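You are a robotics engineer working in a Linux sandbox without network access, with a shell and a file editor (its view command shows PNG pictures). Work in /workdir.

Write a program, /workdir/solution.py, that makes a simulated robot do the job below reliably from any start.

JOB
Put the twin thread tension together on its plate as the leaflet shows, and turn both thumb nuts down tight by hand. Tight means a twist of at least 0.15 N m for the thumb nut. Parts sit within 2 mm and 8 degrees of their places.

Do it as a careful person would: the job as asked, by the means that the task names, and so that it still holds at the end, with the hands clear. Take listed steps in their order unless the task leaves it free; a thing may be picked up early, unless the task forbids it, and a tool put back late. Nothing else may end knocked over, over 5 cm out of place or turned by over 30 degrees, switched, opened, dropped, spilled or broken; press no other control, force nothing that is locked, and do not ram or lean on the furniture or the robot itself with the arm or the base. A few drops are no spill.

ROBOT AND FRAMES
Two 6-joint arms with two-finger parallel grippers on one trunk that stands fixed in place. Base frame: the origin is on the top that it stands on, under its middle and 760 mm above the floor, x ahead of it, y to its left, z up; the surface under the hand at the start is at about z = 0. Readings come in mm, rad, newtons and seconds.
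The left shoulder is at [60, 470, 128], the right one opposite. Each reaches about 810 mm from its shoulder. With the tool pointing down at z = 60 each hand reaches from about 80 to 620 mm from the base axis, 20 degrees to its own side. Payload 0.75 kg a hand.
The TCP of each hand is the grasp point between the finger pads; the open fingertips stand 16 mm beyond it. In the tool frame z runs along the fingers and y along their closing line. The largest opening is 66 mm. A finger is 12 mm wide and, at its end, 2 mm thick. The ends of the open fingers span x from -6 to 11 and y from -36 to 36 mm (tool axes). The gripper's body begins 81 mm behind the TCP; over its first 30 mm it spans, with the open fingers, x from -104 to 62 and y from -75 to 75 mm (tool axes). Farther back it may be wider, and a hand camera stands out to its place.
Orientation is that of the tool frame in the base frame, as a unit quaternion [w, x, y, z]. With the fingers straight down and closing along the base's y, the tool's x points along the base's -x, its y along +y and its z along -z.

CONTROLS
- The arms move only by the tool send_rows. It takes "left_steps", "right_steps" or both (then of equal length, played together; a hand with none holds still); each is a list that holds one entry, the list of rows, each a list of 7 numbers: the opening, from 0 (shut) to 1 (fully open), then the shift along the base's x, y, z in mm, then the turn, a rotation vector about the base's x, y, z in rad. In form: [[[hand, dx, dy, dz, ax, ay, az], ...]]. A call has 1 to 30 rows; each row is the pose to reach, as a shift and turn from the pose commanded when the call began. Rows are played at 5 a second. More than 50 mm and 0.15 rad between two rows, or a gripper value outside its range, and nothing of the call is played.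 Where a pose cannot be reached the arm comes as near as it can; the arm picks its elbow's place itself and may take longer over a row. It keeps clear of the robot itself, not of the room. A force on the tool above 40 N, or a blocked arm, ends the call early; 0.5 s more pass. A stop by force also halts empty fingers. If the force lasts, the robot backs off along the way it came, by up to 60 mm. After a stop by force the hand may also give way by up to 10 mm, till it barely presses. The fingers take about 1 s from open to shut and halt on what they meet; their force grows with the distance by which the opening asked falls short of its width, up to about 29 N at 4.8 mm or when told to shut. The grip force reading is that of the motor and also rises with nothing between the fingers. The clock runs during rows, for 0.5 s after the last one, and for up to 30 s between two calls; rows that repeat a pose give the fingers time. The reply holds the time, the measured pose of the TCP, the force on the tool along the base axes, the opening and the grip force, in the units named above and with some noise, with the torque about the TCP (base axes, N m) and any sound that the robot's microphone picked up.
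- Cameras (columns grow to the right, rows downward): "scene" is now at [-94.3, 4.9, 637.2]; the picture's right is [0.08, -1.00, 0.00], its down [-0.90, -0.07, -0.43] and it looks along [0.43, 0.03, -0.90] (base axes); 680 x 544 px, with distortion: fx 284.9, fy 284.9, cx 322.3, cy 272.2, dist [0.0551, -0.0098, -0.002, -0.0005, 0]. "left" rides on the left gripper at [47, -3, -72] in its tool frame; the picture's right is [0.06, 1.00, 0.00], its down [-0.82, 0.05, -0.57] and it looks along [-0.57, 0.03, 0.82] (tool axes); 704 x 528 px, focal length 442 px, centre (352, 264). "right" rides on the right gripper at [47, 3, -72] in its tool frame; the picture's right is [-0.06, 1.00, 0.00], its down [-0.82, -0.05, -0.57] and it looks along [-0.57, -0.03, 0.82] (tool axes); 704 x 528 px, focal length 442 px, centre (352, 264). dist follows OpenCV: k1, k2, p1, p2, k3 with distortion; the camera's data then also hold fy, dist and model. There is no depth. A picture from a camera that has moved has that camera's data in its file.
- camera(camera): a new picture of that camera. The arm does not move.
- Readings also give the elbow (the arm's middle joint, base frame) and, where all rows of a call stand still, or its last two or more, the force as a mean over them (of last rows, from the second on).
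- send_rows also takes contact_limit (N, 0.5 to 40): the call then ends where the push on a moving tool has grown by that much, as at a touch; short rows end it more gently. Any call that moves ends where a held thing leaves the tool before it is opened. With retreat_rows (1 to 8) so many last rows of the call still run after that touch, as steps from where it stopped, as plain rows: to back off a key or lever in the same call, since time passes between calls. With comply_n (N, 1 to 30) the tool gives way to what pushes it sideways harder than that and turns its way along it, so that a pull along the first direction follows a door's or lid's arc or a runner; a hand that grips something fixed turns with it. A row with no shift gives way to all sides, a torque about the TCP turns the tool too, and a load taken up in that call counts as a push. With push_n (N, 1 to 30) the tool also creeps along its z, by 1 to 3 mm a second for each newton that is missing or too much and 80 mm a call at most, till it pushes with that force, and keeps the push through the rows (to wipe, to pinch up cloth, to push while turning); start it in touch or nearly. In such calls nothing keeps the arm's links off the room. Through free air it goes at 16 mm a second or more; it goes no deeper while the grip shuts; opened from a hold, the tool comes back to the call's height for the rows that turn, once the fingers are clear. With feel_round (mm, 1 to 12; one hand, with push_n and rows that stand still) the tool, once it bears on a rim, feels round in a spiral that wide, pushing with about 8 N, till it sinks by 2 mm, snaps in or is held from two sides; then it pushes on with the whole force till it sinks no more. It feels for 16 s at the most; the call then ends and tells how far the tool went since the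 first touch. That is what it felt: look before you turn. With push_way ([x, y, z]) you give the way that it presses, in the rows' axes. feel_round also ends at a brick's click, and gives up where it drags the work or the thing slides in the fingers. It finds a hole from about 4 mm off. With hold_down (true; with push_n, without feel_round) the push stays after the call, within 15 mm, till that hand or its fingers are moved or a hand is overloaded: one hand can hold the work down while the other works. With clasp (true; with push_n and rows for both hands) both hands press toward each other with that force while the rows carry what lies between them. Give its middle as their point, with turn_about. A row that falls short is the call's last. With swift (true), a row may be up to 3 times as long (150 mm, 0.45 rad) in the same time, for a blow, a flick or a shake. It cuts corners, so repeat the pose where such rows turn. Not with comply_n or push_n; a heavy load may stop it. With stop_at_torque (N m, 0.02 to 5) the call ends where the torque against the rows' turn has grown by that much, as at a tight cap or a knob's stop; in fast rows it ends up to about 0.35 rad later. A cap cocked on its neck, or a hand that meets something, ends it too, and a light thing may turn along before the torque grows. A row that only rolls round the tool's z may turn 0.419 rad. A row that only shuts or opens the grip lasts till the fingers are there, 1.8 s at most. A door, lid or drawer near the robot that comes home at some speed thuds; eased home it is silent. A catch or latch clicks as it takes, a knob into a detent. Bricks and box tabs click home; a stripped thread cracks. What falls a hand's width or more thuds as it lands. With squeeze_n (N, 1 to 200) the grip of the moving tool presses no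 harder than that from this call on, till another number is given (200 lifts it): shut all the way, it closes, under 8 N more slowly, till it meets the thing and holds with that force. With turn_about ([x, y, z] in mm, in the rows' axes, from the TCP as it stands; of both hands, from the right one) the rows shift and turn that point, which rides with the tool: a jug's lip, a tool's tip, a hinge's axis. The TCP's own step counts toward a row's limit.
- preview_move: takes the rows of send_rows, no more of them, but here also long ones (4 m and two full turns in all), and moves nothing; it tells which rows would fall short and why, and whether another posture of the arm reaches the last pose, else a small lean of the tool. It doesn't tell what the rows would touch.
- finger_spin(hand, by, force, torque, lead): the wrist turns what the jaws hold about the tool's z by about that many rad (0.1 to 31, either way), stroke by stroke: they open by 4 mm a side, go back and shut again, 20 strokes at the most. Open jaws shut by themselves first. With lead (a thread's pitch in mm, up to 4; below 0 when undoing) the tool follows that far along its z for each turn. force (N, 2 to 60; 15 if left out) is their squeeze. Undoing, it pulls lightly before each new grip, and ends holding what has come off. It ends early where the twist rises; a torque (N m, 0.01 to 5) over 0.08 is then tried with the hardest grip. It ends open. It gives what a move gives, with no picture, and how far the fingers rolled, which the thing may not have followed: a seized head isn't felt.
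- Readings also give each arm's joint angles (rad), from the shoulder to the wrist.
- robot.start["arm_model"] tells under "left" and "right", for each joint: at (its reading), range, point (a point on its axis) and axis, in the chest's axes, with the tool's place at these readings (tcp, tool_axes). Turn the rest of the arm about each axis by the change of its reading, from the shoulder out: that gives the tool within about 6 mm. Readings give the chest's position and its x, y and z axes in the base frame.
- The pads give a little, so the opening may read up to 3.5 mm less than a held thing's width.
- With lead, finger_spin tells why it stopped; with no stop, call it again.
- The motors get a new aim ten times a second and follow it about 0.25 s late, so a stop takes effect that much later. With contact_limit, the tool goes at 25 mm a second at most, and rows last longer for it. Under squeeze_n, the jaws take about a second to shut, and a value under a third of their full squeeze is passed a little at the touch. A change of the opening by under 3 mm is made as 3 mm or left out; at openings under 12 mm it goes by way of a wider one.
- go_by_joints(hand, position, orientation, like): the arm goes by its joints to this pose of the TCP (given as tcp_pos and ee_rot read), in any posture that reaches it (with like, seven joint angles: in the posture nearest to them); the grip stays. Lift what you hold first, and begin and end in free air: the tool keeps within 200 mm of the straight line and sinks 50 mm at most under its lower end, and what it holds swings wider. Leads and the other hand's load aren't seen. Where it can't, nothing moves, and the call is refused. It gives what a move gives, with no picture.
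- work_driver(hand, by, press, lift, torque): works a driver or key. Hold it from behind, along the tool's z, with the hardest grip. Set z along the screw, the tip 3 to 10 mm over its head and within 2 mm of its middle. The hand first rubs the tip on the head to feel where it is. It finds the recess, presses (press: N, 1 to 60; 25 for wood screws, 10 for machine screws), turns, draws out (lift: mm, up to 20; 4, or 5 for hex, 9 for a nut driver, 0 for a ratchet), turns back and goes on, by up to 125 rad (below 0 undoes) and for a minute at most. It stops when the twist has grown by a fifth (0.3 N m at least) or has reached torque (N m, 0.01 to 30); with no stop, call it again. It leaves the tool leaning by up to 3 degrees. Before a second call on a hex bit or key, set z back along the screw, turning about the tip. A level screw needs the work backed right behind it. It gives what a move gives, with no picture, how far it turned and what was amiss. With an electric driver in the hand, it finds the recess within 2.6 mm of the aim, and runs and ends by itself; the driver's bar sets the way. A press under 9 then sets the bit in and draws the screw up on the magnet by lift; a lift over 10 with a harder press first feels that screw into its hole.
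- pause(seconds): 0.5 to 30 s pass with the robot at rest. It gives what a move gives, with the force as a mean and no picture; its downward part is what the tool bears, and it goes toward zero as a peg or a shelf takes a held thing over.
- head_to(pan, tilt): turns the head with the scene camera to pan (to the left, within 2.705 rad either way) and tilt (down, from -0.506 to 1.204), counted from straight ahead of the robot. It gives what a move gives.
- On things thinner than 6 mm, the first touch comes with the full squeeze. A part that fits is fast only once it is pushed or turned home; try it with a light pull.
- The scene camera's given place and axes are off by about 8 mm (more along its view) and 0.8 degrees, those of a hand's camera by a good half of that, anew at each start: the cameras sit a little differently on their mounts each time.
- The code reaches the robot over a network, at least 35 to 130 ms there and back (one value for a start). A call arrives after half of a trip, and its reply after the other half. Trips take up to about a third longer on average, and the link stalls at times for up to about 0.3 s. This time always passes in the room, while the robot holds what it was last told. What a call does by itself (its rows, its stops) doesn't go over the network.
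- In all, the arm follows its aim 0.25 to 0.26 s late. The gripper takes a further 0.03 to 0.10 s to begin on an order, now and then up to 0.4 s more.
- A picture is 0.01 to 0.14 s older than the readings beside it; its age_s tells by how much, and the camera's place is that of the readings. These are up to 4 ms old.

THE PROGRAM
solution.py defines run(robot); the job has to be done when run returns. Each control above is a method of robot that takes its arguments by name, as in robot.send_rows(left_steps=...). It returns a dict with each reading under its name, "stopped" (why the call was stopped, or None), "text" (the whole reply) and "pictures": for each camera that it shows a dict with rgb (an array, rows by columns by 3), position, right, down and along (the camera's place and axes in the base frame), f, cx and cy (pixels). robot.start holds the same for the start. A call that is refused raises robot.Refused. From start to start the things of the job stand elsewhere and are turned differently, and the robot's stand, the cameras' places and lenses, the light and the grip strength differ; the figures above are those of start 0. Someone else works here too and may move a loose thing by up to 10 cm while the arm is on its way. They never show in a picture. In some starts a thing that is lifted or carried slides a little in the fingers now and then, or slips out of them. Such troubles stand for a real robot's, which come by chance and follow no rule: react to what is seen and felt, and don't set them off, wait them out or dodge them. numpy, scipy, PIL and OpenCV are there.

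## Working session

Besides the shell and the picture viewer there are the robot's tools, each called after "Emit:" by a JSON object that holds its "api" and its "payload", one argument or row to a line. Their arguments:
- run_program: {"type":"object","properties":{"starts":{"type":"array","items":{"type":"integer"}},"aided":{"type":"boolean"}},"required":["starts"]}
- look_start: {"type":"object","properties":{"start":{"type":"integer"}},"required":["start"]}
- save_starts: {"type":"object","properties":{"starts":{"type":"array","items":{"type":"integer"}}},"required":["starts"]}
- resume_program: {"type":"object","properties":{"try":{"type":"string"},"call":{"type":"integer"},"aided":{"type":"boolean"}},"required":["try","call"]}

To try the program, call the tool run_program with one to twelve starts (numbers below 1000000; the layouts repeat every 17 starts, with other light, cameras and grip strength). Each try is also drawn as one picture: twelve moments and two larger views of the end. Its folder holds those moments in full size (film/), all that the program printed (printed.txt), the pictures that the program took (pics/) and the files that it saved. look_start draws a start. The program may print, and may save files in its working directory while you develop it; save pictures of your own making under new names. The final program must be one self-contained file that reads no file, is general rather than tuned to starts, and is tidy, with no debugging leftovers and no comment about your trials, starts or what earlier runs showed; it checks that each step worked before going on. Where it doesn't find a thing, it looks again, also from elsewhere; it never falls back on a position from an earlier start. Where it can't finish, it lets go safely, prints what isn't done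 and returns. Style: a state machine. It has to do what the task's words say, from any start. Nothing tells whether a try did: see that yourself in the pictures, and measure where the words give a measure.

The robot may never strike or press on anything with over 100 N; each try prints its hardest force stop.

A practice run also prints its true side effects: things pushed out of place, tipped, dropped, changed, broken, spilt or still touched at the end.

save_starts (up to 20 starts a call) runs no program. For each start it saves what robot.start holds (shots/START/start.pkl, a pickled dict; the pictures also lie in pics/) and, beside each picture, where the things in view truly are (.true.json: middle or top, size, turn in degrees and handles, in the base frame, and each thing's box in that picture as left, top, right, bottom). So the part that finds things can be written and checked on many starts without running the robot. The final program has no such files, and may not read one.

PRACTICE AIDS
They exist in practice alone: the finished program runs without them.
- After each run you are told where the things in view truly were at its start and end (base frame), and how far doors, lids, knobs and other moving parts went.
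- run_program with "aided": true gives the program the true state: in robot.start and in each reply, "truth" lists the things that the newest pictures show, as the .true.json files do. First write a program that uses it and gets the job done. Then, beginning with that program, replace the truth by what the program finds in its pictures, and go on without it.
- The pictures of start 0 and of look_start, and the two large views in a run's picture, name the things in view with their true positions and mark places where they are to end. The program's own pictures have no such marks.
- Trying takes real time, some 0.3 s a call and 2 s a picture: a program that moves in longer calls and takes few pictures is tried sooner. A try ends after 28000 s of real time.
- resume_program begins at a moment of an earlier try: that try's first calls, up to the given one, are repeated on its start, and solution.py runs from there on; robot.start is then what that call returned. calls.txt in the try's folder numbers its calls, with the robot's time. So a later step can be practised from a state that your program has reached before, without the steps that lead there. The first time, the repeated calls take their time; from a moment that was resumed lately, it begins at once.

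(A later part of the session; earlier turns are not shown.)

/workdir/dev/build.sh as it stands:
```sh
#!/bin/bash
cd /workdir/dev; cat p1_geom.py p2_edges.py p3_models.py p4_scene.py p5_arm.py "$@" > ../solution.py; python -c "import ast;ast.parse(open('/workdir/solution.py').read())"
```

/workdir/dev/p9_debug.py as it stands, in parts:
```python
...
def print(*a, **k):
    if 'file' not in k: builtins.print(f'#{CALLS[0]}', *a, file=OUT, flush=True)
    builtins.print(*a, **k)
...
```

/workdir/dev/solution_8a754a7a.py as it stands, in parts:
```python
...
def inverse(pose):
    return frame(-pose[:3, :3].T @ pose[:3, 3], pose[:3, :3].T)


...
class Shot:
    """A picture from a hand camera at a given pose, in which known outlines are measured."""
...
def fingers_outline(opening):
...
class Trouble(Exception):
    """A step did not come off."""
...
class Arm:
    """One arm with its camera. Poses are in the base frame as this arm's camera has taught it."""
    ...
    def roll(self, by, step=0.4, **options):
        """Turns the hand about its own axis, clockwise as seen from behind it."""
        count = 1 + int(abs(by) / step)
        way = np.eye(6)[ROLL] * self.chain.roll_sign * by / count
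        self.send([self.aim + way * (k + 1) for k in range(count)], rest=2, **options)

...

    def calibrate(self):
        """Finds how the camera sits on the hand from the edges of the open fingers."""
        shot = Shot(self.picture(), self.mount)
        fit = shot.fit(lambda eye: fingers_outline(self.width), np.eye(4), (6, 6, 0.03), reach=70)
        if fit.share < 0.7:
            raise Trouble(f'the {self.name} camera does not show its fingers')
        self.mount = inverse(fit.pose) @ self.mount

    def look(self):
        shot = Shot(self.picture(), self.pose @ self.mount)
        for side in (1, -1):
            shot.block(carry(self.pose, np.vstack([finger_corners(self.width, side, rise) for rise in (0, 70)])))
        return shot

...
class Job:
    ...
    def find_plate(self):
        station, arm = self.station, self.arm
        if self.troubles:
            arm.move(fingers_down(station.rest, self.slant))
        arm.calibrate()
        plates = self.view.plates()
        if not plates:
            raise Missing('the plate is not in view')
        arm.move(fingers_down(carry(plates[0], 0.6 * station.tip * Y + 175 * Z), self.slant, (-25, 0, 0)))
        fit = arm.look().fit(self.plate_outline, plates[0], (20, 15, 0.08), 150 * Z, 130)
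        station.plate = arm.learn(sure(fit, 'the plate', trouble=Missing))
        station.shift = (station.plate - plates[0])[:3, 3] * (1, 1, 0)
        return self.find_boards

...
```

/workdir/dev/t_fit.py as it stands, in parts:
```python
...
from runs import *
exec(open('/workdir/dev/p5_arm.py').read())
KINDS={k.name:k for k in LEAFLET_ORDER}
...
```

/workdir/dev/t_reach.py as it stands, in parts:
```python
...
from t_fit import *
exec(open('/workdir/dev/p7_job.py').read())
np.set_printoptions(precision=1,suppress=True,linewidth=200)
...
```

```bash
cd /workdir && python - <<'EOF'
p='dev/p5_arm.py'; s=open(p).read()
old=s[s.index('    def calibrate(self):'):s.index('    def look(self):')]
new='''    def calibrate(self, least):
        """Finds how the camera sits on the hand, if at least this share of the fingers' edges fits."""
        picture, mount, fingers = self.picture(), self.mount, fingers_outline(self.width)
        for _ in range(2):
            fit = Shot(picture, mount).fit(lambda eye: fingers, np.eye(4), (6, 6, 0.03), reach=70)
            mount = inverse(fit.pose) @ mount
        if fit.share < least:
            raise Trouble(f'the {self.name} camera does not show its fingers')
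        self.mount = mount

'''
open(p,'w').write(s.replace(old,new))
p='dev/p7_job.py'; s=open(p).read()
assert s.count('arm.calibrate()')==1
open(p,'w').write(s.replace('arm.calibrate()','arm.calibrate(least=0.9 - 0.03 * self.troubles)'))
EOF
dev/build.sh p7_job.py && diff dev/solution_8a754a7a.py solution.py; md5sum solution.py
python - <<'EOF'
import sys,pickle,glob,importlib.util,numpy as np
spec=importlib.util.spec_from_file_location('sol','/workdir/solution.py'); S=importlib.util.module_from_spec(spec); spec.loader.exec_module(S)
class R:
    def __init__(s,st): s.start=st
    def camera(s,camera): return s.start
for d in sorted(glob.glob('/workdir/shots/*/start.pkl'))[:4]+['/workdir/shots/102/start.pkl']:
    st=pickle.load(open(d,'rb'))
    for name,side in (('left',1),('right',-1)):
        a=S.Arm(R(st),name,side); m=a.mount.copy()
        try: a.calibrate(0.9); print(d,name,'moved mm',np.round(np.linalg.norm((a.mount-m)[:3,3]),1))
        except S.Trouble as t: print(d,name,t)
EOF
```

```text
768,772c768,774
<     def calibrate(self):
<         """Finds how the camera sits on the hand from the edges of the open fingers."""
<         shot = Shot(self.picture(), self.mount)
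<         fit = shot.fit(lambda eye: fingers_outline(self.width), np.eye(4), (6, 6, 0.03), reach=70)
<         if fit.share < 0.7:
---
>     def calibrate(self, least):
>         """Finds how the camera sits on the hand, if at least this share of the fingers' edges fits."""
>         picture, mount, fingers = self.picture(), self.mount, fingers_outline(self.width)
>         for _ in range(2):
>             fit = Shot(picture, mount).fit(lambda eye: fingers, np.eye(4), (6, 6, 0.03), reach=70)
>             mount = inverse(fit.pose) @ mount
>         if fit.share < least:
774c776
<         self.mount = inverse(fit.pose) @ self.mount
---
>         self.mount = mount
979c981
<         arm.calibrate()
---
>         arm.calibrate(least=0.9 - 0.03 * self.troubles)
ef82a329c1a2149cd1f6b8d18711a92e  solution.py
/workdir/shots/0/start.pkl left moved mm 8.5
/workdir/shots/0/start.pkl right moved mm 4.7
/workdir/shots/1/start.pkl left moved mm 2.2
/workdir/shots/1/start.pkl right moved mm 11.0
/workdir/shots/10/start.pkl left moved mm 5.2
/workdir/shots/10/start.pkl right moved mm 5.2
/workdir/shots/102/start.pkl left moved mm 2.2
/workdir/shots/102/start.pkl right moved mm 11.8
/workdir/shots/102/start.pkl left moved mm 2.2
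/workdir/shots/102/start.pkl right moved mm 11.8
```

Emit:
{"api": "run_program", "payload": {
  "starts": [76,78,79,80,81,82,83,84,86,87,88,89],
  "aided": false
}}

```text
start 76: the program ran to its end; ended at 1149 s after 634 calls; force stops 0; side effects: none; picture: runs/030_start76/film.png
truly, at the start (base frame, mm): felt pad middle [235.0, 109.0, 24.0], turned -73.0 degrees; tension disc middle [215.0, 176.0, 24.0], turned -73.0 degrees; tension disc middle [302.0, 130.0, 24.0], turned -73.0 degrees; tension spring middle [282.0, 197.0, 33.0], turned -73.0 degrees; felt pad middle [295.0, -336.0, 24.0], turned -86.0 degrees; tension disc middle [220.0, -271.0, 24.0], turned -86.0 degrees; tension disc middle [290.0, -266.0, 24.0], turned -86.0 degrees; tension spring middle [225.0, -340.0, 33.0], turned -86.0 degrees; thumb nut middle [220.0, 267.0, 8.0], turned 21.0 degrees; thumb nut middle [50.0, -341.0, 8.0], turned 36.0 degrees; leaflet middle [475.0, -107.0, 133.0], turned -84.0 degrees; peg board middle [259.0, 153.0, 14.0], turned -73.0 degrees; peg board middle [257.0, -303.0, 14.0], turned -86.0 degrees
truly, at the end (base frame, mm): felt pad middle [280.0, -34.0, 48.0], turned 40.0 degrees; tension disc middle [280.0, -34.0, 56.0], turned 33.0 degrees; tension disc middle [280.0, -34.0, 52.0], turned 40.0 degrees; tension spring middle [280.0, -34.0, 69.0], turned -7.0 degrees; felt pad middle [280.0, -106.0, 48.0], turned 179.0 degrees; tension disc middle [280.0, -107.0, 56.0], turned -133.0 degrees; tension disc middle [280.0, -106.0, 52.0], turned 137.0 degrees; tension spring middle [280.0, -106.0, 69.0], turned -89.0 degrees; thumb nut middle [280.0, -34.0, 87.0], turned -130.0 degrees; thumb nut middle [280.0, -106.0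, 87.0], turned -85.0 degrees; peg board middle [257.0, -303.0, 14.0], turned -86.0 degrees; peg board middle [259.0, 153.0, 14.0], turned -73.0 degrees; leaflet middle [475.0, -107.0, 133.0], turned -84.0 degrees; large red heel lift middle [237.0, -730.0, 23.0], turned -90.0 degrees
right thumb nut: it is not home
Done: the nuts are tight at 0.26 and 0.24 N m.

start 78: the program ran to its end; ended at 1184 s after 611 calls; force stops 0; side effects: none; picture: runs/030_start78/film.png
truly, at the start (base frame, mm): felt pad middle [173.0, 158.0, 24.0], turned -93.0 degrees; tension disc middle [176.0, 228.0, 24.0], turned -93.0 degrees; tension disc middle [243.0, 155.0, 24.0], turned -93.0 degrees; tension spring middle [246.0, 225.0, 33.0], turned -93.0 degrees; felt pad middle [288.0, -284.0, 24.0], turned -73.0 degrees; tension disc middle [200.0, -237.0, 24.0], turned -73.0 degrees; tension disc middle [267.0, -217.0, 24.0], turned -73.0 degrees; tension spring middle [221.0, -304.0, 33.0], turned -73.0 degrees; thumb nut middle [322.0, 235.0, 8.0], turned -177.0 degrees; thumb nut middle [195.0, -374.0, 8.0], turned -173.0 degrees; leaflet middle [499.0, -140.0, 133.0], turned -103.0 degrees; peg board middle [244.0, -260.0, 14.0], turned -73.0 degrees; peg board middle [209.0, 191.0, 14.0], turned -93.0 degrees
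truly, at the end (base frame, mm): felt pad middle [280.0, 16.0, 48.0], turned 45.0 degrees; tension disc middle [280.0, 16.0, 56.0], turned 41.0 degrees; tension disc middle [280.0, 16.0, 52.0], turned -43.0 degrees; tension spring middle [280.0, 15.0, 69.0], turned -40.0 degrees; felt pad middle [280.0, -56.0, 48.0], turned -145.0 degrees; tension disc middle [280.0, -56.0, 56.0], turned -134.0 degrees; tension disc middle [280.0, -56.0, 52.0], turned -134.0 degrees; tension spring middle [280.0, -56.0, 69.0], turned -96.0 degrees; thumb nut middle [280.0, 16.0, 87.0], turned -117.0 degrees; thumb nut middle [280.0, -56.0, 87.0], turned 121.0 degrees; peg board middle [243.0, -261.0, 14.0], turned -73.0 degrees; peg board middle [209.0, 191.0, 14.0], turned -93.0 degrees; large red heel lift middle [237.0, -680.0, 23.0], turned -90.0 degrees; leaflet middle [499.0, -140.0, 133.0], turned -103.0 degrees; leaflet middle [449.0, -690.0, 133.0], turned -90.0 degrees; large brown heel lift middle [235.0, -770.0, 23.0], turned -90.0 degrees
left thumb nut: it is not where it was expected
right thumb nut: it is not home
Done: the nuts are tight at 0.23 and 0.22 N m.

start 79: the program ran to its end; ended at 1079 s after 582 calls; force stops 0; side effects: none; picture: runs/030_start79/film.png
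truly, at the start (base frame, mm): felt pad middle [123.0, 106.0, 24.0], turned -114.0 degrees; tension disc middle [152.0, 170.0, 24.0], turned -114.0 degrees; tension disc middle [187.0, 77.0, 24.0], turned -114.0 degrees; tension spring middle [216.0, 141.0, 33.0], turned -114.0 degrees; felt pad middle [225.0, -279.0, 24.0], turned -76.0 degrees; tension disc middle [140.0, -229.0, 24.0], turned -76.0 degrees; tension disc middle [208.0, -212.0, 24.0], turned -76.0 degrees; tension spring middle [157.0, -296.0, 33.0], turned -76.0 degrees; thumb nut middle [147.0, 299.0, 8.0], turned -74.0 degrees; thumb nut middle [310.0, -380.0, 8.0], turned -96.0 degrees; leaflet middle [537.0, -117.0, 133.0], turned -78.0 degrees; peg board middle [169.0, 124.0, 14.0], turned -114.0 degrees; peg board middle [183.0, -254.0, 14.0], turned -76.0 degrees
truly, at the end (base frame, mm): felt pad middle [280.0, -35.0, 48.0], turned -47.0 degrees; tension disc middle [280.0, -34.0, 56.0], turned -40.0 degrees; tension disc middle [280.0, -34.0, 52.0], turned -40.0 degrees; tension spring middle [280.0, -34.0, 69.0], turned -37.0 degrees; felt pad middle [280.0, -106.0, 48.0], turned -141.0 degrees; tension disc middle [279.0, -106.0, 56.0], turned 136.0 degrees; tension disc middle [280.0, -106.0, 52.0], turned -133.0 degrees; tension spring middle [280.0, -106.0, 69.0], turned -99.0 degrees; thumb nut middle [280.0, -34.0, 87.0], turned -36.0 degrees; thumb nut middle [280.0, -106.0, 87.0], turned 150.0 degrees; peg board middle [183.0, -254.0, 14.0], turned -76.0 degrees; peg board middle [169.0, 124.0, 14.0], turned -114.0 degrees; large red heel lift middle [237.0, -730.0, 23.0], turned -90.0 degrees; leaflet middle [537.0, -117.0, 133.0], turned -78.0 degrees; leaflet middle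 [449.0, -740.0, 133.0], turned -90.0 degrees
right tension disc: it did not go onto the stud
Done: the nuts are tight at 0.26 and 0.22 N m.

start 80: the program ran to its end; ended at 1084 s after 575 calls; force stops 0; side effects: none; picture: runs/030_start80/film.png
truly, at the start (base frame, mm): felt pad middle [201.0, 144.0, 24.0], turned -113.0 degrees; tension disc middle [228.0, 208.0, 24.0], turned -113.0 degrees; tension disc middle [265.0, 116.0, 24.0], turned -113.0 degrees; tension spring middle [292.0, 181.0, 33.0], turned -113.0 degrees; felt pad middle [319.0, -286.0, 24.0], turned -90.0 degrees; tension disc middle [250.0, -216.0, 24.0], turned -90.0 degrees; tension disc middle [320.0, -216.0, 24.0], turned -90.0 degrees; tension spring middle [249.0, -286.0, 33.0], turned -90.0 degrees; thumb nut middle [119.0, 259.0, 8.0], turned 92.0 degrees; thumb nut middle [45.0, -283.0, 8.0], turned 160.0 degrees; peg board middle [246.0, 162.0, 14.0], turned -113.0 degrees; peg board middle [285.0, -251.0, 14.0], turned -90.0 degrees; leaflet middle [521.0, -35.0, 133.0], turned -102.0 degrees
truly, at the end (base frame, mm): felt pad middle [280.0, -34.0, 48.0], turned -51.0 degrees; tension disc middle [280.0, -34.0, 56.0], turned -42.0 degrees; tension disc middle [280.0, -34.0, 52.0], turned -43.0 degrees; tension spring middle [280.0, -34.0, 69.0], turned -27.0 degrees; felt pad middle [280.0, -107.0, 48.0], turned 174.0 degrees; tension disc middle [279.0, -106.0, 56.0], turned -138.0 degrees; tension disc middle [280.0, -106.0, 52.0], turned -176.0 degrees; tension spring middle [280.0, -106.0, 69.0], turned -102.0 degrees; thumb nut middle [280.0, -34.0, 87.0], turned 95.0 degrees; thumb nut middle [280.0, -106.0, 87.0], turned 39.0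 degrees; peg board middle [285.0, -251.0, 14.0], turned -90.0 degrees; peg board middle [246.0, 162.0, 14.0], turned -113.0 degrees; large red heel lift middle [237.0, -730.0, 23.0], turned -90.0 degrees; leaflet middle [449.0, -740.0, 133.0], turned -90.0 degrees
Done: the nuts are tight at 0.23 and 0.24 N m.

start 81: the program ran to its end; ended at 1171 s after 621 calls; force stops 0; side effects: none; picture: runs/030_start81/film.png
truly, at the start (base frame, mm): felt pad middle [219.0, 263.0, 24.0], turned -104.0 degrees; tension disc middle [236.0, 331.0, 24.0], turned -104.0 degrees; tension disc middle [287.0, 247.0, 24.0], turned -104.0 degrees; tension spring middle [304.0, 315.0, 33.0], turned -104.0 degrees; felt pad middle [312.0, -207.0, 24.0], turned -105.0 degrees; tension disc middle [263.0, -121.0, 24.0], turned -105.0 degrees; tension disc middle [330.0, -139.0, 24.0], turned -105.0 degrees; tension spring middle [244.0, -188.0, 33.0], turned -105.0 degrees; thumb nut middle [162.0, 123.0, 8.0], turned -88.0 degrees; thumb nut middle [68.0, -247.0, 8.0], turned 87.0 degrees; peg board middle [287.0, -164.0, 14.0], turned -105.0 degrees; leaflet middle [521.0, 83.0, 133.0], turned -96.0 degrees; peg board middle [261.0, 289.0, 14.0], turned -104.0 degrees
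truly, at the end (base frame, mm): felt pad middle [280.0, 66.0, 48.0], turned -48.0 degrees; tension disc middle [280.0, 66.0, 56.0], turned -96.0 degrees; tension disc middle [280.0, 66.0, 52.0], turned -31.0 degrees; tension spring middle [280.0, 66.0, 69.0], turned -20.0 degrees; felt pad middle [280.0, -6.0, 48.0], turned 165.0 degrees; tension disc middle [280.0, -6.0, 56.0], turned 135.0 degrees; tension disc middle [280.0, -6.0, 52.0], turned 165.0 degrees; tension spring middle [280.0, -6.0, 69.0], turned 180.0 degrees; thumb nut middle [280.0, 66.0, 87.0], turned -30.0 degrees; thumb nut middle [280.0, -6.0, 87.0], turned -97.0 degrees; peg board middle [262.0, 289.0, 14.0], turned -104.0 degrees; peg board middle [288.0, -163.0, 14.0], turned -106.0 degrees; large red heel lift middle [237.0, -630.0, 23.0], turned -90.0 degrees; leaflet middle [449.0, -640.0, 133.0], turned -90.0 degrees; large brown heel lift middle [235.0, -720.0, 23.0], turned -90.0 degrees; lift board middle [238.0, -720.0, 10.0], turned -90.0 degrees
left thumb nut: it is not where it was expected
Done: the nuts are tight at 0.23 and 0.28 N m.

start 82: the program ran to its end; ended at 1097 s after 576 calls; force stops 0; side effects: none; picture: runs/030_start82/film.png
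truly, at the start (base frame, mm): felt pad middle [50.0, 235.0, 24.0], turned -129.0 degrees; tension disc middle [94.0, 289.0, 24.0], turned -129.0 degrees; tension disc middle [104.0, 191.0, 24.0], turned -129.0 degrees; tension spring middle [149.0, 245.0, 33.0], turned -129.0 degrees; felt pad middle [249.0, -237.0, 24.0], turned -83.0 degrees; tension disc middle [171.0, -176.0, 24.0], turned -83.0 degrees; tension disc middle [240.0, -168.0, 24.0], turned -83.0 degrees; tension spring middle [179.0, -246.0, 33.0], turned -83.0 degrees; thumb nut middle [274.0, 430.0, 8.0], turned 49.0 degrees; thumb nut middle [165.0, -346.0, 8.0], turned 169.0 degrees; leaflet middle [399.0, -640.0, 133.0], turned -90.0 degrees; large red heel lift middle [187.0, -630.0, 23.0], turned -90.0 degrees; large brown heel lift middle [185.0, -720.0, 23.0], turned -90.0 degrees; lift board middle [188.0, -720.0, 10.0], turned -90.0 degrees; peg board middle [210.0, -207.0, 14.0], turned -83.0 degrees; peg board middle [99.0, 240.0, 14.0], turned -129.0 degrees
truly, at the end (base frame, mm): felt pad middle [230.0, 66.0, 48.0], turned -51.0 degrees; tension disc middle [230.0, 66.0, 56.0], turned -46.0 degrees; tension disc middle [230.0, 66.0, 52.0], turned -45.0 degrees; tension spring middle [230.0, 66.0, 69.0], turned -160.0 degrees; felt pad middle [230.0, -5.0, 48.0], turned 174.0 degrees; tension disc middle [230.0, -6.0, 56.0], turned -140.0 degrees; tension disc middle [230.0, -6.0, 52.0], turned 172.0 degrees; tension spring middle [230.0, -6.0, 69.0], turned -175.0 degrees; thumb nut middle [230.0, 66.0, 87.0], turned 177.0 degrees; thumb nut middle [230.0, -6.0, 87.0], turned 98.0 degrees; peg board middle [210.0, -207.0, 14.0], turned -83.0 degrees; peg board middle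 [99.0, 240.0, 14.0], turned -129.0 degrees; large red heel lift middle [187.0, -630.0, 23.0], turned -90.0 degrees; leaflet middle [399.0, -640.0, 133.0], turned -90.0 degrees; large brown heel lift middle [185.0, -720.0, 23.0], turned -90.0 degrees; lift board middle [188.0, -720.0, 10.0], turned -90.0 degrees
Done: the nuts are tight at 0.25 and 0.26 N m.

start 83: the program ran to its end; ended at 1098 s after 593 calls; force stops 0; side effects: none; picture: runs/030_start83/film.png
truly, at the start (base frame, mm): felt pad middle [198.0, 152.0, 24.0], turned -74.0 degrees; tension disc middle [178.0, 219.0, 24.0], turned -74.0 degrees; tension disc middle [265.0, 172.0, 24.0], turned -74.0 degrees; tension spring middle [246.0, 239.0, 33.0], turned -74.0 degrees; felt pad middle [171.0, -294.0, 24.0], turned -119.0 degrees; tension disc middle [143.0, -199.0, 24.0], turned -119.0 degrees; tension disc middle [205.0, -232.0, 24.0], turned -119.0 degrees; tension spring middle [110.0, -260.0, 33.0], turned -119.0 degrees; thumb nut middle [185.0, 309.0, 8.0], turned -31.0 degrees; thumb nut middle [258.0, -376.0, 8.0], turned 141.0 degrees; peg board middle [222.0, 195.0, 14.0], turned -74.0 degrees; leaflet middle [507.0, -86.0, 133.0], turned -92.0 degrees; peg board middle [157.0, -246.0, 14.0], turned -119.0 degrees
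truly, at the end (base frame, mm): felt pad middle [230.0, 16.0, 48.0], turned 46.0 degrees; tension disc middle [230.0, 16.0, 56.0], turned 1.0 degrees; tension disc middle [230.0, 16.0, 52.0], turned 16.0 degrees; tension spring middle [230.0, 16.0, 69.0], turned 7.0 degrees; felt pad middle [230.0, -56.0, 48.0], turned -138.0 degrees; tension disc middle [230.0, -56.0, 56.0], turned 138.0 degrees; tension disc middle [230.0, -56.0, 52.0], turned -132.0 degrees; tension spring middle [230.0, -56.0, 69.0], turned -177.0 degrees; thumb nut middle [230.0, 16.0, 87.0], turned -20.0 degrees; thumb nut middle [230.0, -56.0, 87.0], turned 2.0 degrees; peg board middle [157.0, -246.0, 14.0], turned -119.0 degrees; peg board middle [222.0, 195.0, 14.0], turned -74.0 degrees; large red heel lift middle [187.0, -680.0, 23.0], turned -90.0 degrees; leaflet middle [399.0, -690.0, 133.0], turned -90.0 degrees; leaflet middle [507.0, -86.0, 133.0], turned -92.0 degrees; lift board middle [188.0, -770.0, 10.0], turned -90.0 degrees
Done: the nuts are tight at 0.29 and 0.26 N m.

start 84: the program ran to its end; ended at 1023 s after 554 calls; force stops 0; side effects: none; picture: runs/030_start84/film.png
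truly, at the start (base frame, mm): felt pad middle [209.0, 157.0, 24.0], turned -83.0 degrees; tension disc middle [200.0, 226.0, 24.0], turned -83.0 degrees; tension disc middle [278.0, 165.0, 24.0], turned -83.0 degrees; tension spring middle [270.0, 234.0, 33.0], turned -83.0 degrees; felt pad middle [201.0, -115.0, 24.0], turned -62.0 degrees; tension disc middle [106.0, -86.0, 24.0], turned -62.0 degrees; tension disc middle [168.0, -53.0, 24.0], turned -62.0 degrees; tension spring middle [139.0, -148.0, 33.0], turned -62.0 degrees; thumb nut middle [126.0, 179.0, 8.0], turned 48.0 degrees; thumb nut middle [208.0, -443.0, 8.0], turned 127.0 degrees; peg board middle [239.0, 195.0, 14.0], turned -83.0 degrees; peg board middle [153.0, -100.0, 14.0], turned -62.0 degrees; leaflet middle [537.0, -139.0, 133.0], turned -81.0 degrees
truly, at the end (base frame, mm): felt pad middle [280.0, 16.0, 48.0], turned 42.0 degrees; tension disc middle [280.0, 16.0, 56.0], turned 37.0 degrees; tension disc middle [280.0, 16.0, 52.0], turned 44.0 degrees; tension spring middle [280.0, 16.0, 69.0], turned -32.0 degrees; felt pad middle [280.0, -56.0, 48.0], turned -48.0 degrees; tension disc middle [281.0, -56.0, 56.0], turned -119.0 degrees; tension disc middle [280.0, -56.0, 52.0], turned -136.0 degrees; tension spring middle [280.0, -55.0, 69.0], turned -97.0 degrees; thumb nut middle [280.0, 16.0, 87.0], turned 158.0 degrees; thumb nut middle [280.0, -56.0, 87.0], turned 91.0 degrees; peg board middle [239.0, 195.0, 14.0], turned -83.0 degrees; peg board middle [153.0, -100.0, 14.0], turned -62.0 degrees; large red heel lift middle [237.0, -680.0, 23.0], turned -90.0 degrees; leaflet middle [537.0, -139.0, 133.0], turned -81.0 degrees; leaflet middle [449.0, -690.0, 133.0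], turned -90.0 degrees; large brown heel lift middle [235.0, -770.0, 23.0], turned -90.0 degrees
Done: the nuts are tight at 0.24 and 0.26 N m.

start 86: the program ran to its end; ended at 1077 s after 571 calls; force stops 0; side effects: none; picture: runs/030_start86/film.png
truly, at the start (base frame, mm): felt pad middle [82.0, 133.0, 24.0], turned -119.0 degrees; tension disc middle [117.0, 194.0, 24.0], turned -119.0 degrees; tension disc middle [144.0, 99.0, 24.0], turned -119.0 degrees; tension spring middle [178.0, 160.0, 33.0], turned -119.0 degrees; felt pad middle [194.0, -280.0, 24.0], turned -97.0 degrees; tension disc middle [132.0, -202.0, 24.0], turned -97.0 degrees; tension disc middle [202.0, -210.0, 24.0], turned -97.0 degrees; tension spring middle [124.0, -272.0, 33.0], turned -97.0 degrees; thumb nut middle [154.0, 27.0, 8.0], turned -90.0 degrees; thumb nut middle [286.0, -247.0, 8.0], turned 2.0 degrees; leaflet middle [478.0, 22.0, 133.0], turned -81.0 degrees; peg board middle [163.0, -241.0, 14.0], turned -97.0 degrees; peg board middle [130.0, 146.0, 14.0], turned -119.0 degrees; leaflet middle [399.0, -690.0, 133.0], turned -90.0 degrees
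truly, at the end (base frame, mm): felt pad middle [230.0, 16.0, 48.0], turned -90.0 degrees; tension disc middle [230.0, 16.0, 56.0], turned -43.0 degrees; tension disc middle [230.0, 16.0, 52.0], turned -43.0 degrees; tension spring middle [230.0, 16.0, 69.0], turned -81.0 degrees; felt pad middle [230.0, -56.0, 48.0], turned -135.0 degrees; tension disc middle [230.0, -56.0, 56.0], turned 135.0 degrees; tension disc middle [230.0, -56.0, 52.0], turned -135.0 degrees; tension spring middle [230.0, -56.0, 69.0], turned 179.0 degrees; thumb nut middle [230.0, 16.0, 87.0], turned -99.0 degrees; thumb nut middle [230.0, -56.0, 87.0], turned -179.0 degrees; peg board middle [163.0, -242.0, 14.0], turned -97.0 degrees; peg board middle [130.0, 146.0, 14.0], turned -119.0 degrees; large red heel lift middle [187.0, -680.0, 23.0], turned -90.0 degrees; leaflet middle [399.0, -690.0, 133.0], turned -90.0 degrees; large brown heel lift middle [185.0, -770.0, 23.0], turned -90.0 degrees; lift board middle [188.0, -770.0, 10.0], turned -90.0 degrees
Done: the nuts are tight at 0.24 and 0.23 N m.

start 87: the program ran to its end; ended at 1056 s after 578 calls; force stops 0; side effects: none; picture: runs/030_start87/film.png
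truly, at the start (base frame, mm): felt pad middle [227.0, 137.0, 24.0], turned -84.0 degrees; tension disc middle [221.0, 207.0, 24.0], turned -84.0 degrees; tension disc middle [297.0, 144.0, 24.0], turned -84.0 degrees; tension spring middle [290.0, 213.0, 33.0], turned -84.0 degrees; felt pad middle [306.0, -341.0, 24.0], turned -99.0 degrees; tension disc middle [249.0, -260.0, 24.0], turned -99.0 degrees; tension disc middle [318.0, -272.0, 24.0], turned -99.0 degrees; tension spring middle [237.0, -329.0, 33.0], turned -99.0 degrees; thumb nut middle [77.0, 86.0, 8.0], turned 87.0 degrees; thumb nut middle [187.0, -410.0, 8.0], turned -47.0 degrees; leaflet middle [497.0, 4.0, 133.0], turned -80.0 degrees; peg board middle [278.0, -300.0, 14.0], turned -99.0 degrees; peg board middle [259.0, 175.0, 14.0], turned -84.0 degrees
truly, at the end (base frame, mm): felt pad middle [280.0, -34.0, 48.0], turned 44.0 degrees; tension disc middle [280.0, -34.0, 56.0], turned 40.0 degrees; tension disc middle [280.0, -34.0, 52.0], turned 10.0 degrees; tension spring middle [280.0, -34.0, 69.0], turned -2.0 degrees; felt pad middle [280.0, -106.0, 48.0], turned 170.0 degrees; tension disc middle [280.0, -106.0, 56.0], turned -131.0 degrees; tension disc middle [280.0, -106.0, 52.0], turned 169.0 degrees; tension spring middle [280.0, -106.0, 69.0], turned -97.0 degrees; thumb nut middle [280.0, -34.0, 87.0], turned 14.0 degrees; thumb nut middle [280.0, -106.0, 87.0], turned -113.0 degrees; peg board middle [277.0, -301.0, 14.0], turned -99.0 degrees; peg board middle [259.0, 175.0, 14.0], turned -84.0 degrees; large red heel lift middle [237.0, -730.0, 23.0], turned -90.0 degrees; leaflet middle [449.0, -740.0, 133.0], turned -90.0 degrees
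Done: the nuts are tight at 0.28 and 0.32 N m.

start 88: the program ran to its end; ended at 1078 s after 561 calls; force stops 0; side effects: none; picture: runs/030_start88/film.png
truly, at the start (base frame, mm): felt pad middle [216.0, 261.0, 24.0], turned -90.0 degrees; tension disc middle [216.0, 331.0, 24.0], turned -90.0 degrees; tension disc middle [286.0, 260.0, 24.0], turned -90.0 degrees; tension spring middle [286.0, 330.0, 33.0], turned -90.0 degrees; felt pad middle [287.0, -158.0, 24.0], turned -101.0 degrees; tension disc middle [232.0, -75.0, 24.0], turned -101.0 degrees; tension disc middle [301.0, -89.0, 24.0], turned -101.0 degrees; tension spring middle [218.0, -144.0, 33.0], turned -101.0 degrees; thumb nut middle [305.0, 90.0, 8.0], turned -7.0 degrees; thumb nut middle [142.0, -218.0, 8.0], turned 68.0 degrees; leaflet middle [496.0, 93.0, 133.0], turned -96.0 degrees; peg board middle [260.0, -117.0, 14.0], turned -101.0 degrees; peg board middle [251.0, 295.0, 14.0], turned -90.0 degrees
truly, at the end (base frame, mm): felt pad middle [230.0, 116.0, 48.0], turned 49.0 degrees; tension disc middle [230.0, 116.0, 56.0], turned -85.0 degrees; tension disc middle [229.0, 116.0, 52.0], turned 5.0 degrees; tension spring middle [230.0, 116.0, 69.0], turned 1.0 degrees; felt pad middle [230.0, 44.0, 48.0], turned 169.0 degrees; tension disc middle [230.0, 44.0, 56.0], turned 134.0 degrees; tension disc middle [230.0, 44.0, 52.0], turned 165.0 degrees; tension spring middle [230.0, 44.0, 69.0], turned 179.0 degrees; thumb nut middle [230.0, 116.0, 87.0], turned -41.0 degrees; thumb nut middle [230.0, 44.0, 87.0], turned -44.0 degrees; peg board middle [251.0, 296.0, 14.0], turned -90.0 degrees; large red heel lift middle [187.0, -580.0,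 23.0], turned -90.0 degrees; leaflet middle [399.0, -590.0, 133.0], turned -90.0 degrees; peg board middle [261.0, -115.0, 14.0], turned -102.0 degrees; large brown heel lift middle [185.0, -670.0, 23.0], turned -90.0 degrees; lift board middle [188.0, -670.0, 10.0], turned -90.0 degrees
Done: the nuts are tight at 0.25 and 0.24 N m.

start 89: the program ran to its end; ended at 1068 s after 593 calls; force stops 0; side effects: none; picture: runs/030_start89/film.png
truly, at the start (base frame, mm): felt pad middle [138.0, 235.0, 24.0], turned -98.0 degrees; tension disc middle [148.0, 304.0, 24.0], turned -98.0 degrees; tension disc middle [207.0, 225.0, 24.0], turned -98.0 degrees; tension spring middle [217.0, 294.0, 33.0], turned -98.0 degrees; felt pad middle [205.0, -195.0, 24.0], turned -129.0 degrees; tension disc middle [195.0, -97.0, 24.0], turned -129.0 degrees; tension disc middle [249.0, -141.0, 24.0], turned -129.0 degrees; tension spring middle [151.0, -152.0, 33.0], turned -129.0 degrees; thumb nut middle [183.0, 79.0, 8.0], turned -88.0 degrees; thumb nut middle [248.0, -397.0, 8.0], turned -97.0 degrees; leaflet middle [537.0, -21.0, 133.0], turned -77.0 degrees; peg board middle [200.0, -146.0, 14.0], turned -129.0 degrees; peg board middle [178.0, 265.0, 14.0], turned -98.0 degrees
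truly, at the end (base frame, mm): felt pad middle [279.0, 66.0, 48.0], turned -41.0 degrees; tension disc middle [280.0, 66.0, 56.0], turned 46.0 degrees; tension disc middle [280.0, 66.0, 52.0], turned -41.0 degrees; tension spring middle [280.0, 66.0, 69.0], turned -84.0 degrees; felt pad middle [280.0, -6.0, 48.0], turned -137.0 degrees; tension disc middle [280.0, -6.0, 56.0], turned 134.0 degrees; tension disc middle [280.0, -6.0, 52.0], turned -137.0 degrees; tension spring middle [280.0, -6.0, 69.0], turned 147.0 degrees; thumb nut middle [280.0, 66.0, 87.0], turned 44.0 degrees; thumb nut middle [280.0, -6.0, 87.0], turned -142.0 degrees; peg board middle [178.0, 265.0, 14.0], turned -98.0 degrees; peg board middle [200.0, -146.0, 14.0], turned -129.0 degrees; large red heel lift middle [237.0, -630.0, 23.0], turned -90.0 degrees; leaflet middle [449.0, -640.0, 133.0], turned -90.0 degrees; large brown heel lift middle [235.0, -720.0, 23.0], turned -90.0 degrees; lift board middle [238.0, -720.0, 10.0], turned -90.0 degrees
Done: the nuts are tight at 0.30 and 0.24 N m.
```

```bash
cd /workdir && ls runs/030_start76 && head -c 1200 runs/030_start76/calls.txt && echo ... && tail -n 75 runs/030_start76/calls.txt | cut -c1-170
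```

```text
calls.txt
film
film.png
pics
printed.txt
solution.py
1 0.9 s go_by_joints
2 1.7 s go_by_joints
3 5.8 s send_rows
4 9.2 s send_rows
5 10.4 s head_to
6 10.5 s camera
7 10.8 s camera
8 16.6 s send_rows
9 16.7 s camera
10 22.6 s send_rows
11 22.7 s camera
12 26.5 s preview_move
13 30.2 s send_rows
14 30.3 s camera
15 32.7 s send_rows
16 32.9 s camera
17 34.5 s send_rows
18 35.8 s send_rows
19 37.0 s send_rows
20 39.6 s send_rows
21 39.8 s camera
22 42.0 s send_rows
23 48.7 s send_rows
24 48.8 s camera
25 52.0 s send_rows
26 52.2 s camera
27 54.9 s send_rows
28 55.0 s camera
29 57.8 s send_rows
30 58.0 s camera
31 60.8 s send_rows
32 60.9 s camera
33 65.0 s send_rows
34 65.2 s camera
35 66.5 s send_rows
36 68.3 s send_rows
37 70.6 s send_rows
38 71.8 s send_rows
39 72.0 s camera
40 78.7 s send_rows
41 79.9 s head_to
42 80.0 s camera
43 80.3 s camera
44 86.2 s send_rows
45 86.3 s camera
46 93.5 s send_rows
47 93.6 s camera
48 101.5 s preview_move
49 104.6 s send_rows
50 104.7 s camera
51 107.3 s send_rows
52 107.4 s camera
53 109.1 s send_rows
54 110.3 s send_rows
55 113.0 s send_rows
56 113.1 s camera
57 115.6 s send_rows
58 121.7 s send_rows
59 121.9 s camera
60 125.0 s send_rows
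61 125.2 s camera
62 127.9 s send_rows
63 128.1 s camera
6...
560 1022.3 s send_rows
561 1024.2 s send_rows
562 1024.3 s camera
563 1027.0 s send_rows
564 1027.9 s send_rows
565 1029.7 s send_rows
566 1031.6 s send_rows
567 1034.2 s send_rows
568 1036.1 s send_rows
569 1037.9 s send_rows
570 1038.0 s camera
571 1040.8 s send_rows
572 1041.7 s send_rows
573 1043.5 s send_rows
574 1045.3 s send_rows
575 1048.0 s send_rows
576 1049.8 s send_rows
577 1051.7 s send_rows
578 1051.8 s camera
579 1054.1 s send_rows
580 1056.0 s send_rows
581 1057.8 s send_rows
582 1060.5 s send_rows
583 1062.3 s send_rows
584 1064.2 s send_rows
585 1064.3 s camera
586 1067.1 s send_rows
587 1068.3 s send_rows
588 1069.2 s send_rows
589 1071.0 s send_rows
590 1073.1 s send_rows
591 1079.7 s send_rows
592 1081.6 s send_rows
593 1083.4 s send_rows
594 1083.6 s camera
595 1085.8 s send_rows
596 1087.7 s send_rows
597 1089.7 s send_rows
598 1094.2 s send_rows
599 1095.4 s send_rows
600 1096.7 s send_rows
601 1097.9 s send_rows
602 1099.2 s send_rows
603 1100.4 s send_rows
604 1101.7 s send_rows
605 1102.9 s send_rows
606 1104.2 s send_rows
607 1105.4 s send_rows
608 1106.7 s send_rows
609 1107.9 s send_rows
610 1109.2 s send_rows
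611 1110.0 s send_rows
612 1111.8 s send_rows
613 1113.5 s send_rows
614 1114.4 s go_by_joints
615 1116.9 s send_rows
616 1117.0 s camera
617 1119.4 s send_rows
618 1121.5 s send_rows
619 1121.6 s camera
620 1125.2 s send_rows
621 1126.1 s send_rows
622 1127.9 s send_rows
623 1130.0 s send_rows
624 1131.3 s send_rows
625 1132.5 s send_rows
626 1133.8 s send_rows
627 1135.0 s send_rows
628 1135.9 s send_rows
629 1137.7 s send_rows
630 1139.4 s send_rows
631 1140.3 s go_by_joints
632 1143.7 s send_rows
633 1143.9 s camera
634 1148.9 s send_rows
```

View /workdir/runs/030_start78/film.png

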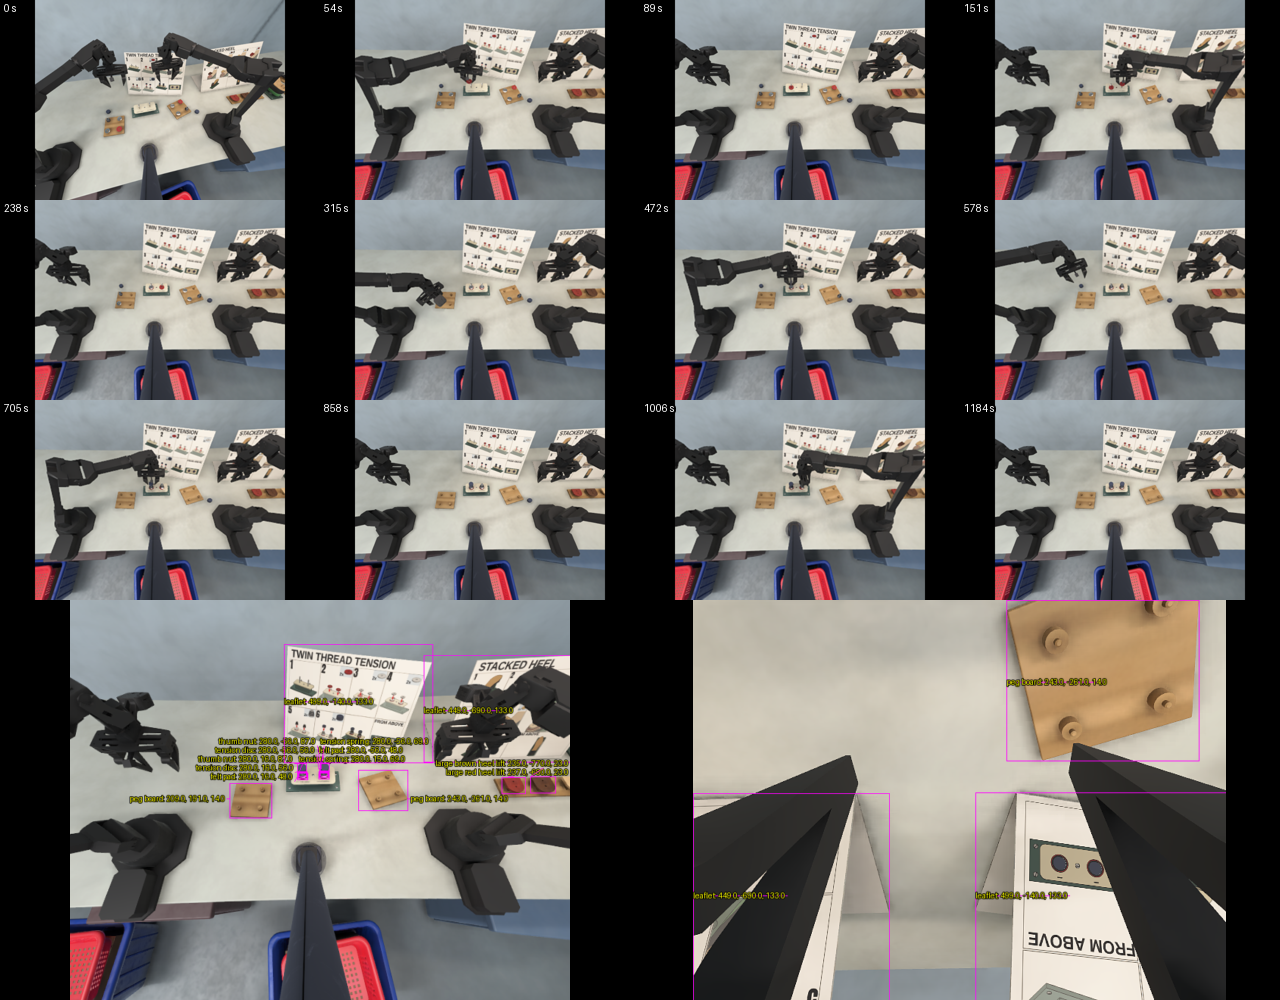

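```bash
cd /workdir && cp solution.py dev/solution_ef82a329.py && cat > solution.py <<'EOF'
import numpy as np
from scipy.spatial.transform import Rotation
def show(tag, r):
    R = Rotation.from_quat(np.roll(r['right_ee_rot'], -1)).as_matrix()
    print(tag, 'twist %.3f roll %.3f width %.1f grip %.1f' % (-R[:, 2] @ r['right_wrist_torque'], r['right_joint angles'][6], r['right_gripper_width'], r['right_grip_force']), r.get('stopped'))
    return R[:, 2]
def run(robot):
    z = show('start', robot.start)
    for k in range(22):
        r = robot.send_rows(right_steps=[[[0, 0, 0, 0, *(z * 0.015).tolist()]] * 3])
        z = show(k, r)
EOF
```

```text
(no output)
```

Emit:
{"api": "resume_program", "payload": {
  "try": "030_start76",
  "call": 598
}}

```text
start 76: the program ran to its end; ended at 1122 s after 22 calls; force stops 0; side effects: tension nut1 is still touched; picture: runs/031_start76/film.png
truly, at the start (base frame, mm): felt pad middle [235.0, 109.0, 24.0], turned -73.0 degrees; tension disc middle [215.0, 176.0, 24.0], turned -73.0 degrees; tension disc middle [302.0, 130.0, 24.0], turned -73.0 degrees; tension spring middle [282.0, 197.0, 33.0], turned -73.0 degrees; felt pad middle [295.0, -336.0, 24.0], turned -86.0 degrees; tension disc middle [220.0, -271.0, 24.0], turned -86.0 degrees; tension disc middle [290.0, -266.0, 24.0], turned -86.0 degrees; tension spring middle [225.0, -340.0, 33.0], turned -86.0 degrees; thumb nut middle [220.0, 267.0, 8.0], turned 21.0 degrees; thumb nut middle [50.0, -341.0, 8.0], turned 36.0 degrees; leaflet middle [475.0, -107.0, 133.0], turned -84.0 degrees; peg board middle [259.0, 153.0, 14.0], turned -73.0 degrees; peg board middle [257.0, -303.0, 14.0], turned -86.0 degrees
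truly, at the end (base frame, mm): felt pad middle [280.0, -34.0, 48.0], turned 40.0 degrees; tension disc middle [280.0, -34.0, 56.0], turned 33.0 degrees; tension disc middle [280.0, -34.0, 52.0], turned 40.0 degrees; tension spring middle [280.0, -34.0, 69.0], turned -7.0 degrees; felt pad middle [280.0, -106.0, 48.0], turned 179.0 degrees; tension disc middle [280.0, -107.0, 56.0], turned -134.0 degrees; tension disc middle [280.0, -106.0, 52.0], turned 136.0 degrees; tension spring middle [280.0, -106.0, 69.0], turned -89.0 degrees; thumb nut middle [280.0, -34.0, 87.0], turned -130.0 degrees; thumb nut middle [280.0, -106.0, 87.0], turned -85.0 degrees; leaflet middle [475.0, -107.0, 133.0], turned -84.0 degrees; peg board middle [257.0, -303.0, 14.0], turned -86.0 degrees; peg board middle [259.0, 153.0, 14.0], turned -73.0 degrees
start twist -0.253 roll 1.497 width 27.2 grip 26.5 stopped in row 19 (right hand): the torque grew by the amount asked; the commanded pose is now the measured one
0 twist -0.012 roll 1.494 width 27.2 grip 26.3 None
1 twist 0.041 roll 1.497 width 27.2 grip 25.9 None
2 twist 0.132 roll 1.513 width 27.2 grip 25.7 None
3 twist 0.172 roll 1.525 width 27.2 grip 26.4 None
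4 twist 0.179 roll 1.538 width 27.2 grip 26.0 None
5 twist 0.153 roll 1.555 width 27.2 grip 26.2 None
6 twist 0.218 roll 1.562 width 27.2 grip 26.3 None
7 twist 0.222 roll 1.580 width 26.9 grip 25.5 None
8 twist 0.231 roll 1.595 width 26.9 grip 25.8 None
9 twist 0.159 roll 1.616 width 26.9 grip 25.6 None
10 twist 0.300 roll 1.621 width 26.9 grip 25.7 None
11 twist 0.269 roll 1.639 width 26.9 grip 26.2 None
12 twist 0.312 roll 1.653 width 26.9 grip 26.4 None
13 twist 0.279 roll 1.667 width 26.9 grip 26.1 None
14 twist 0.271 roll 1.681 width 26.9 grip 25.6 None
15 twist 0.242 roll 1.702 width 26.9 grip 26.4 None
16 twist 0.282 roll 1.714 width 26.9 grip 25.6 None
17 twist 0.322 roll 1.728 width 26.9 grip 26.2 None
18 twist 0.322 roll 1.742 width 26.9 grip 26.1 None
19 twist 0.341 roll 1.754 width 26.9 grip 26.1 None
20 twist 0.359 roll 1.775 width 26.9 grip 25.8 None
21 twist 0.331 roll 1.785 width 26.9 grip 26.1 None
```

```bash
cd /workdir && cp dev/solution_ef82a329.py solution.py && md5sum solution.py; for s in 78 79 81; do echo == $s; ls runs/030_start$s/pics | sort -n | tr '\n' ' ' | cut -c1-2600; echo; done | head -0; for s in 78 79 81; do echo == $s; grep -nE "go_by_joints|head_to" runs/030_start$s/calls.txt | cut -d: -f2 | awk '{printf "%s:%s ", $1, substr($4,1,4)}'; echo; done
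```

```text
ef82a329c1a2149cd1f6b8d18711a92e  solution.py
== 78
1:go_b 2:go_b 5:head 47:head 92:head 130:head 166:head 200:head 231:head 266:head 296:head 310:go_b 312:head 438:go_b 442:head 585:go_b 608:go_b 
== 79
1:go_b 2:go_b 5:head 37:head 75:head 109:head 141:head 171:head 216:go_b 233:head 269:head 303:head 436:go_b 440:head 579:go_b 
== 81
1:go_b 2:go_b 5:head 39:head 75:head 110:head 144:head 179:head 222:head 262:head 303:head 317:go_b 319:head 460:go_b 464:head 618:go_b 
```

```bash
cd /workdir && cat > solution.py <<'EOF'
import numpy as np
from scipy.spatial.transform import Rotation
def tw(r):
    R = Rotation.from_quat(np.roll(r['right_ee_rot'], -1)).as_matrix()
    return -R[:, 2] @ r['right_wrist_torque'], R
def nut(robot):
    r = robot.camera(camera='right')
    t = [x for x in r['truth'] if 'nut' in str(x.get('name', x))]
    return t
def run(robot):
    t, R = tw(robot.start); z = R[:, 2]
    print(robot.start['text'])
    print(nut(robot))
    for k in range(14):
        r = robot.send_rows(right_steps=[[[0, 0, 0, 0, *(z * 0.03).tolist()]] * 3])
        ts = [tw(r)[0]] + [tw(robot.pause(seconds=0.5))[0] for _ in range(7)]
        n = min(nut(robot), key=lambda x: x['middle'][1])
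        print(k, 'mean %.3f sd %.3f first %.3f' % (np.mean(ts), np.std(ts, ddof=1), ts[0]), 'yaw %.4f' % np.arctan2(tw(r)[1][1, 1], tw(r)[1][0, 1]), {a: b for a, b in n.items() if 'turn' in a})
    print(robot.pause(seconds=2)['text'])
EOF
```

```text
(no output)
```

Emit:
{"api": "resume_program", "payload": {
  "try": "030_start76",
  "call": 598,
  "aided": true
}}

```text
start 76: the program crashed; ended at 1104 s after 10 calls; force stops 0; side effects: tension nut1 is still touched; picture: runs/032_start76/film.png
truly, at the start (base frame, mm): felt pad middle [235.0, 109.0, 24.0], turned -73.0 degrees; tension disc middle [215.0, 176.0, 24.0], turned -73.0 degrees; tension disc middle [302.0, 130.0, 24.0], turned -73.0 degrees; tension spring middle [282.0, 197.0, 33.0], turned -73.0 degrees; felt pad middle [295.0, -336.0, 24.0], turned -86.0 degrees; tension disc middle [220.0, -271.0, 24.0], turned -86.0 degrees; tension disc middle [290.0, -266.0, 24.0], turned -86.0 degrees; tension spring middle [225.0, -340.0, 33.0], turned -86.0 degrees; thumb nut middle [220.0, 267.0, 8.0], turned 21.0 degrees; thumb nut middle [50.0, -341.0, 8.0], turned 36.0 degrees; leaflet middle [475.0, -107.0, 133.0], turned -84.0 degrees; peg board middle [259.0, 153.0, 14.0], turned -73.0 degrees; peg board middle [257.0, -303.0, 14.0], turned -86.0 degrees
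truly, at the end (base frame, mm): felt pad middle [280.0, -34.0, 48.0], turned 40.0 degrees; tension disc middle [280.0, -34.0, 56.0], turned 33.0 degrees; tension disc middle [280.0, -34.0, 52.0], turned 40.0 degrees; tension spring middle [280.0, -34.0, 69.0], turned -7.0 degrees; felt pad middle [280.0, -106.0, 48.0], turned 179.0 degrees; tension disc middle [280.0, -107.0, 56.0], turned -133.0 degrees; tension disc middle [280.0, -106.0, 52.0], turned 137.0 degrees; tension spring middle [280.0, -106.0, 69.0], turned -89.0 degrees; thumb nut middle [280.0, -34.0, 87.0], turned -130.0 degrees; thumb nut middle [280.0, -106.0, 87.0], turned -77.0 degrees; leaflet middle [475.0, -107.0, 133.0], turned -84.0 degrees; peg board middle [257.0, -303.0, 14.0], turned -86.0 degrees; peg board middle [259.0, 153.0, 14.0], turned -73.0 degrees
clock: 1094.2
left_tcp_pos: [212.8, 366.3, 202.2]
left_ee_rot: [-0.01, 0.0, 1.0, -0.018]
left_wrist_force: [1.2, -0.2, -0.7]
left_wrist_torque: [0.02, -0.01, -0.03]
left_gripper_width: 66.0
left_grip_force: 0.0
left_joint angles: [0.552, -0.585, 0.0, 2.187, 0.042, 1.536, 0.55]
left_elbow: [-39.0, 531.1, 411.0]
right_tcp_pos: [278.7, -107.1, 100.6]
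right_ee_rot: [0.004, 0.229, 0.973, -0.002]
right_wrist_force: [-2.0, -1.1, -0.3]
right_wrist_torque: [0.25, -0.22, -0.25]
right_gripper_width: 27.2
right_grip_force: 26.5
right_joint angles: [1.033, 0.283, 0.0, 1.627, -0.009, 1.234, 1.497]
right_elbow: [131.9, -349.1, 400.0]
right joints allow a turn about the tool's z of: [1.571, -4.538]
chest position: [0.1, -0.1, 127.9]
chest axes: [[1.0, 0.0, 0.0], [0.0, 1.0, 0.0], [0.0, 0.0, 1.0]]
head pan, tilt: [0.0, 1.121]
stopped in row 19 (right hand): the torque grew by the amount asked; the commanded pose is now the measured one
[{'name': 'thumb nut', 'centre': [280.0, -34.0, 87.0], 'size': [29.0, 29.0, 15.0], 'yaw': -130.0, 'tilt': 0, 'foot_top_z': [80.0, 95.0]}, {'name': 'thumb nut', 'centre': [280.0, -106.0, 87.0], 'size': [29.0, 29.0, 15.0], 'yaw': -77.0, 'tilt': 0, 'foot_top_z': [80.0, 95.0]}]
Traceback (most recent call last):
  File "solution.py", line 17, in run
    n = min(nut(robot), key=lambda x: x['middle'][1])
  File "solution.py", line 17, in <lambda>
    n = min(nut(robot), key=lambda x: x['middle'][1])
                                      ~^^^^^^^^^^
KeyError: 'middle'
```

```bash
cd /workdir && cp dev/solution_ef82a329.py solution.py && md5sum solution.py
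```

```text
ef82a329c1a2149cd1f6b8d18711a92e  solution.py
```

```bash
cd /workdir && cat > dev/diag1.py <<'EOF'
import numpy as np
from scipy.spatial.transform import Rotation
def tw(r):
    R = Rotation.from_quat(np.roll(r['right_ee_rot'], -1)).as_matrix()
    return -R[:, 2] @ r['right_wrist_torque'], R
def nut(robot):
    r = robot.camera(camera='right')
    return min([x for x in r['truth'] if 'nut' in x['name']], key=lambda x: x['centre'][1])['yaw']
def run(robot):
    t, R = tw(robot.start); z = R[:, 2]
    print('start', t, 'hand %.1f' % np.degrees(np.arctan2(R[1, 1], R[0, 1])), nut(robot))
    for k in range(14):
        r = robot.send_rows(right_steps=[[[0, 0, 0, 0, *(z * 0.03).tolist()]] * 3])
        ts = [tw(r)[0]] + [tw(robot.pause(seconds=0.5))[0] for _ in range(7)]
        print(k, 'mean %.3f sd %.3f first %.3f' % (np.mean(ts), np.std(ts, ddof=1), ts[0]), 'hand %.1f' % np.degrees(np.arctan2(tw(r)[1][1, 1], tw(r)[1][0, 1])), 'nut', nut(robot))
    print([round(tw(robot.pause(seconds=3))[0], 3) for _ in range(6)])
EOF
cp dev/diag1.py solution.py
```

```text
(no output)
```

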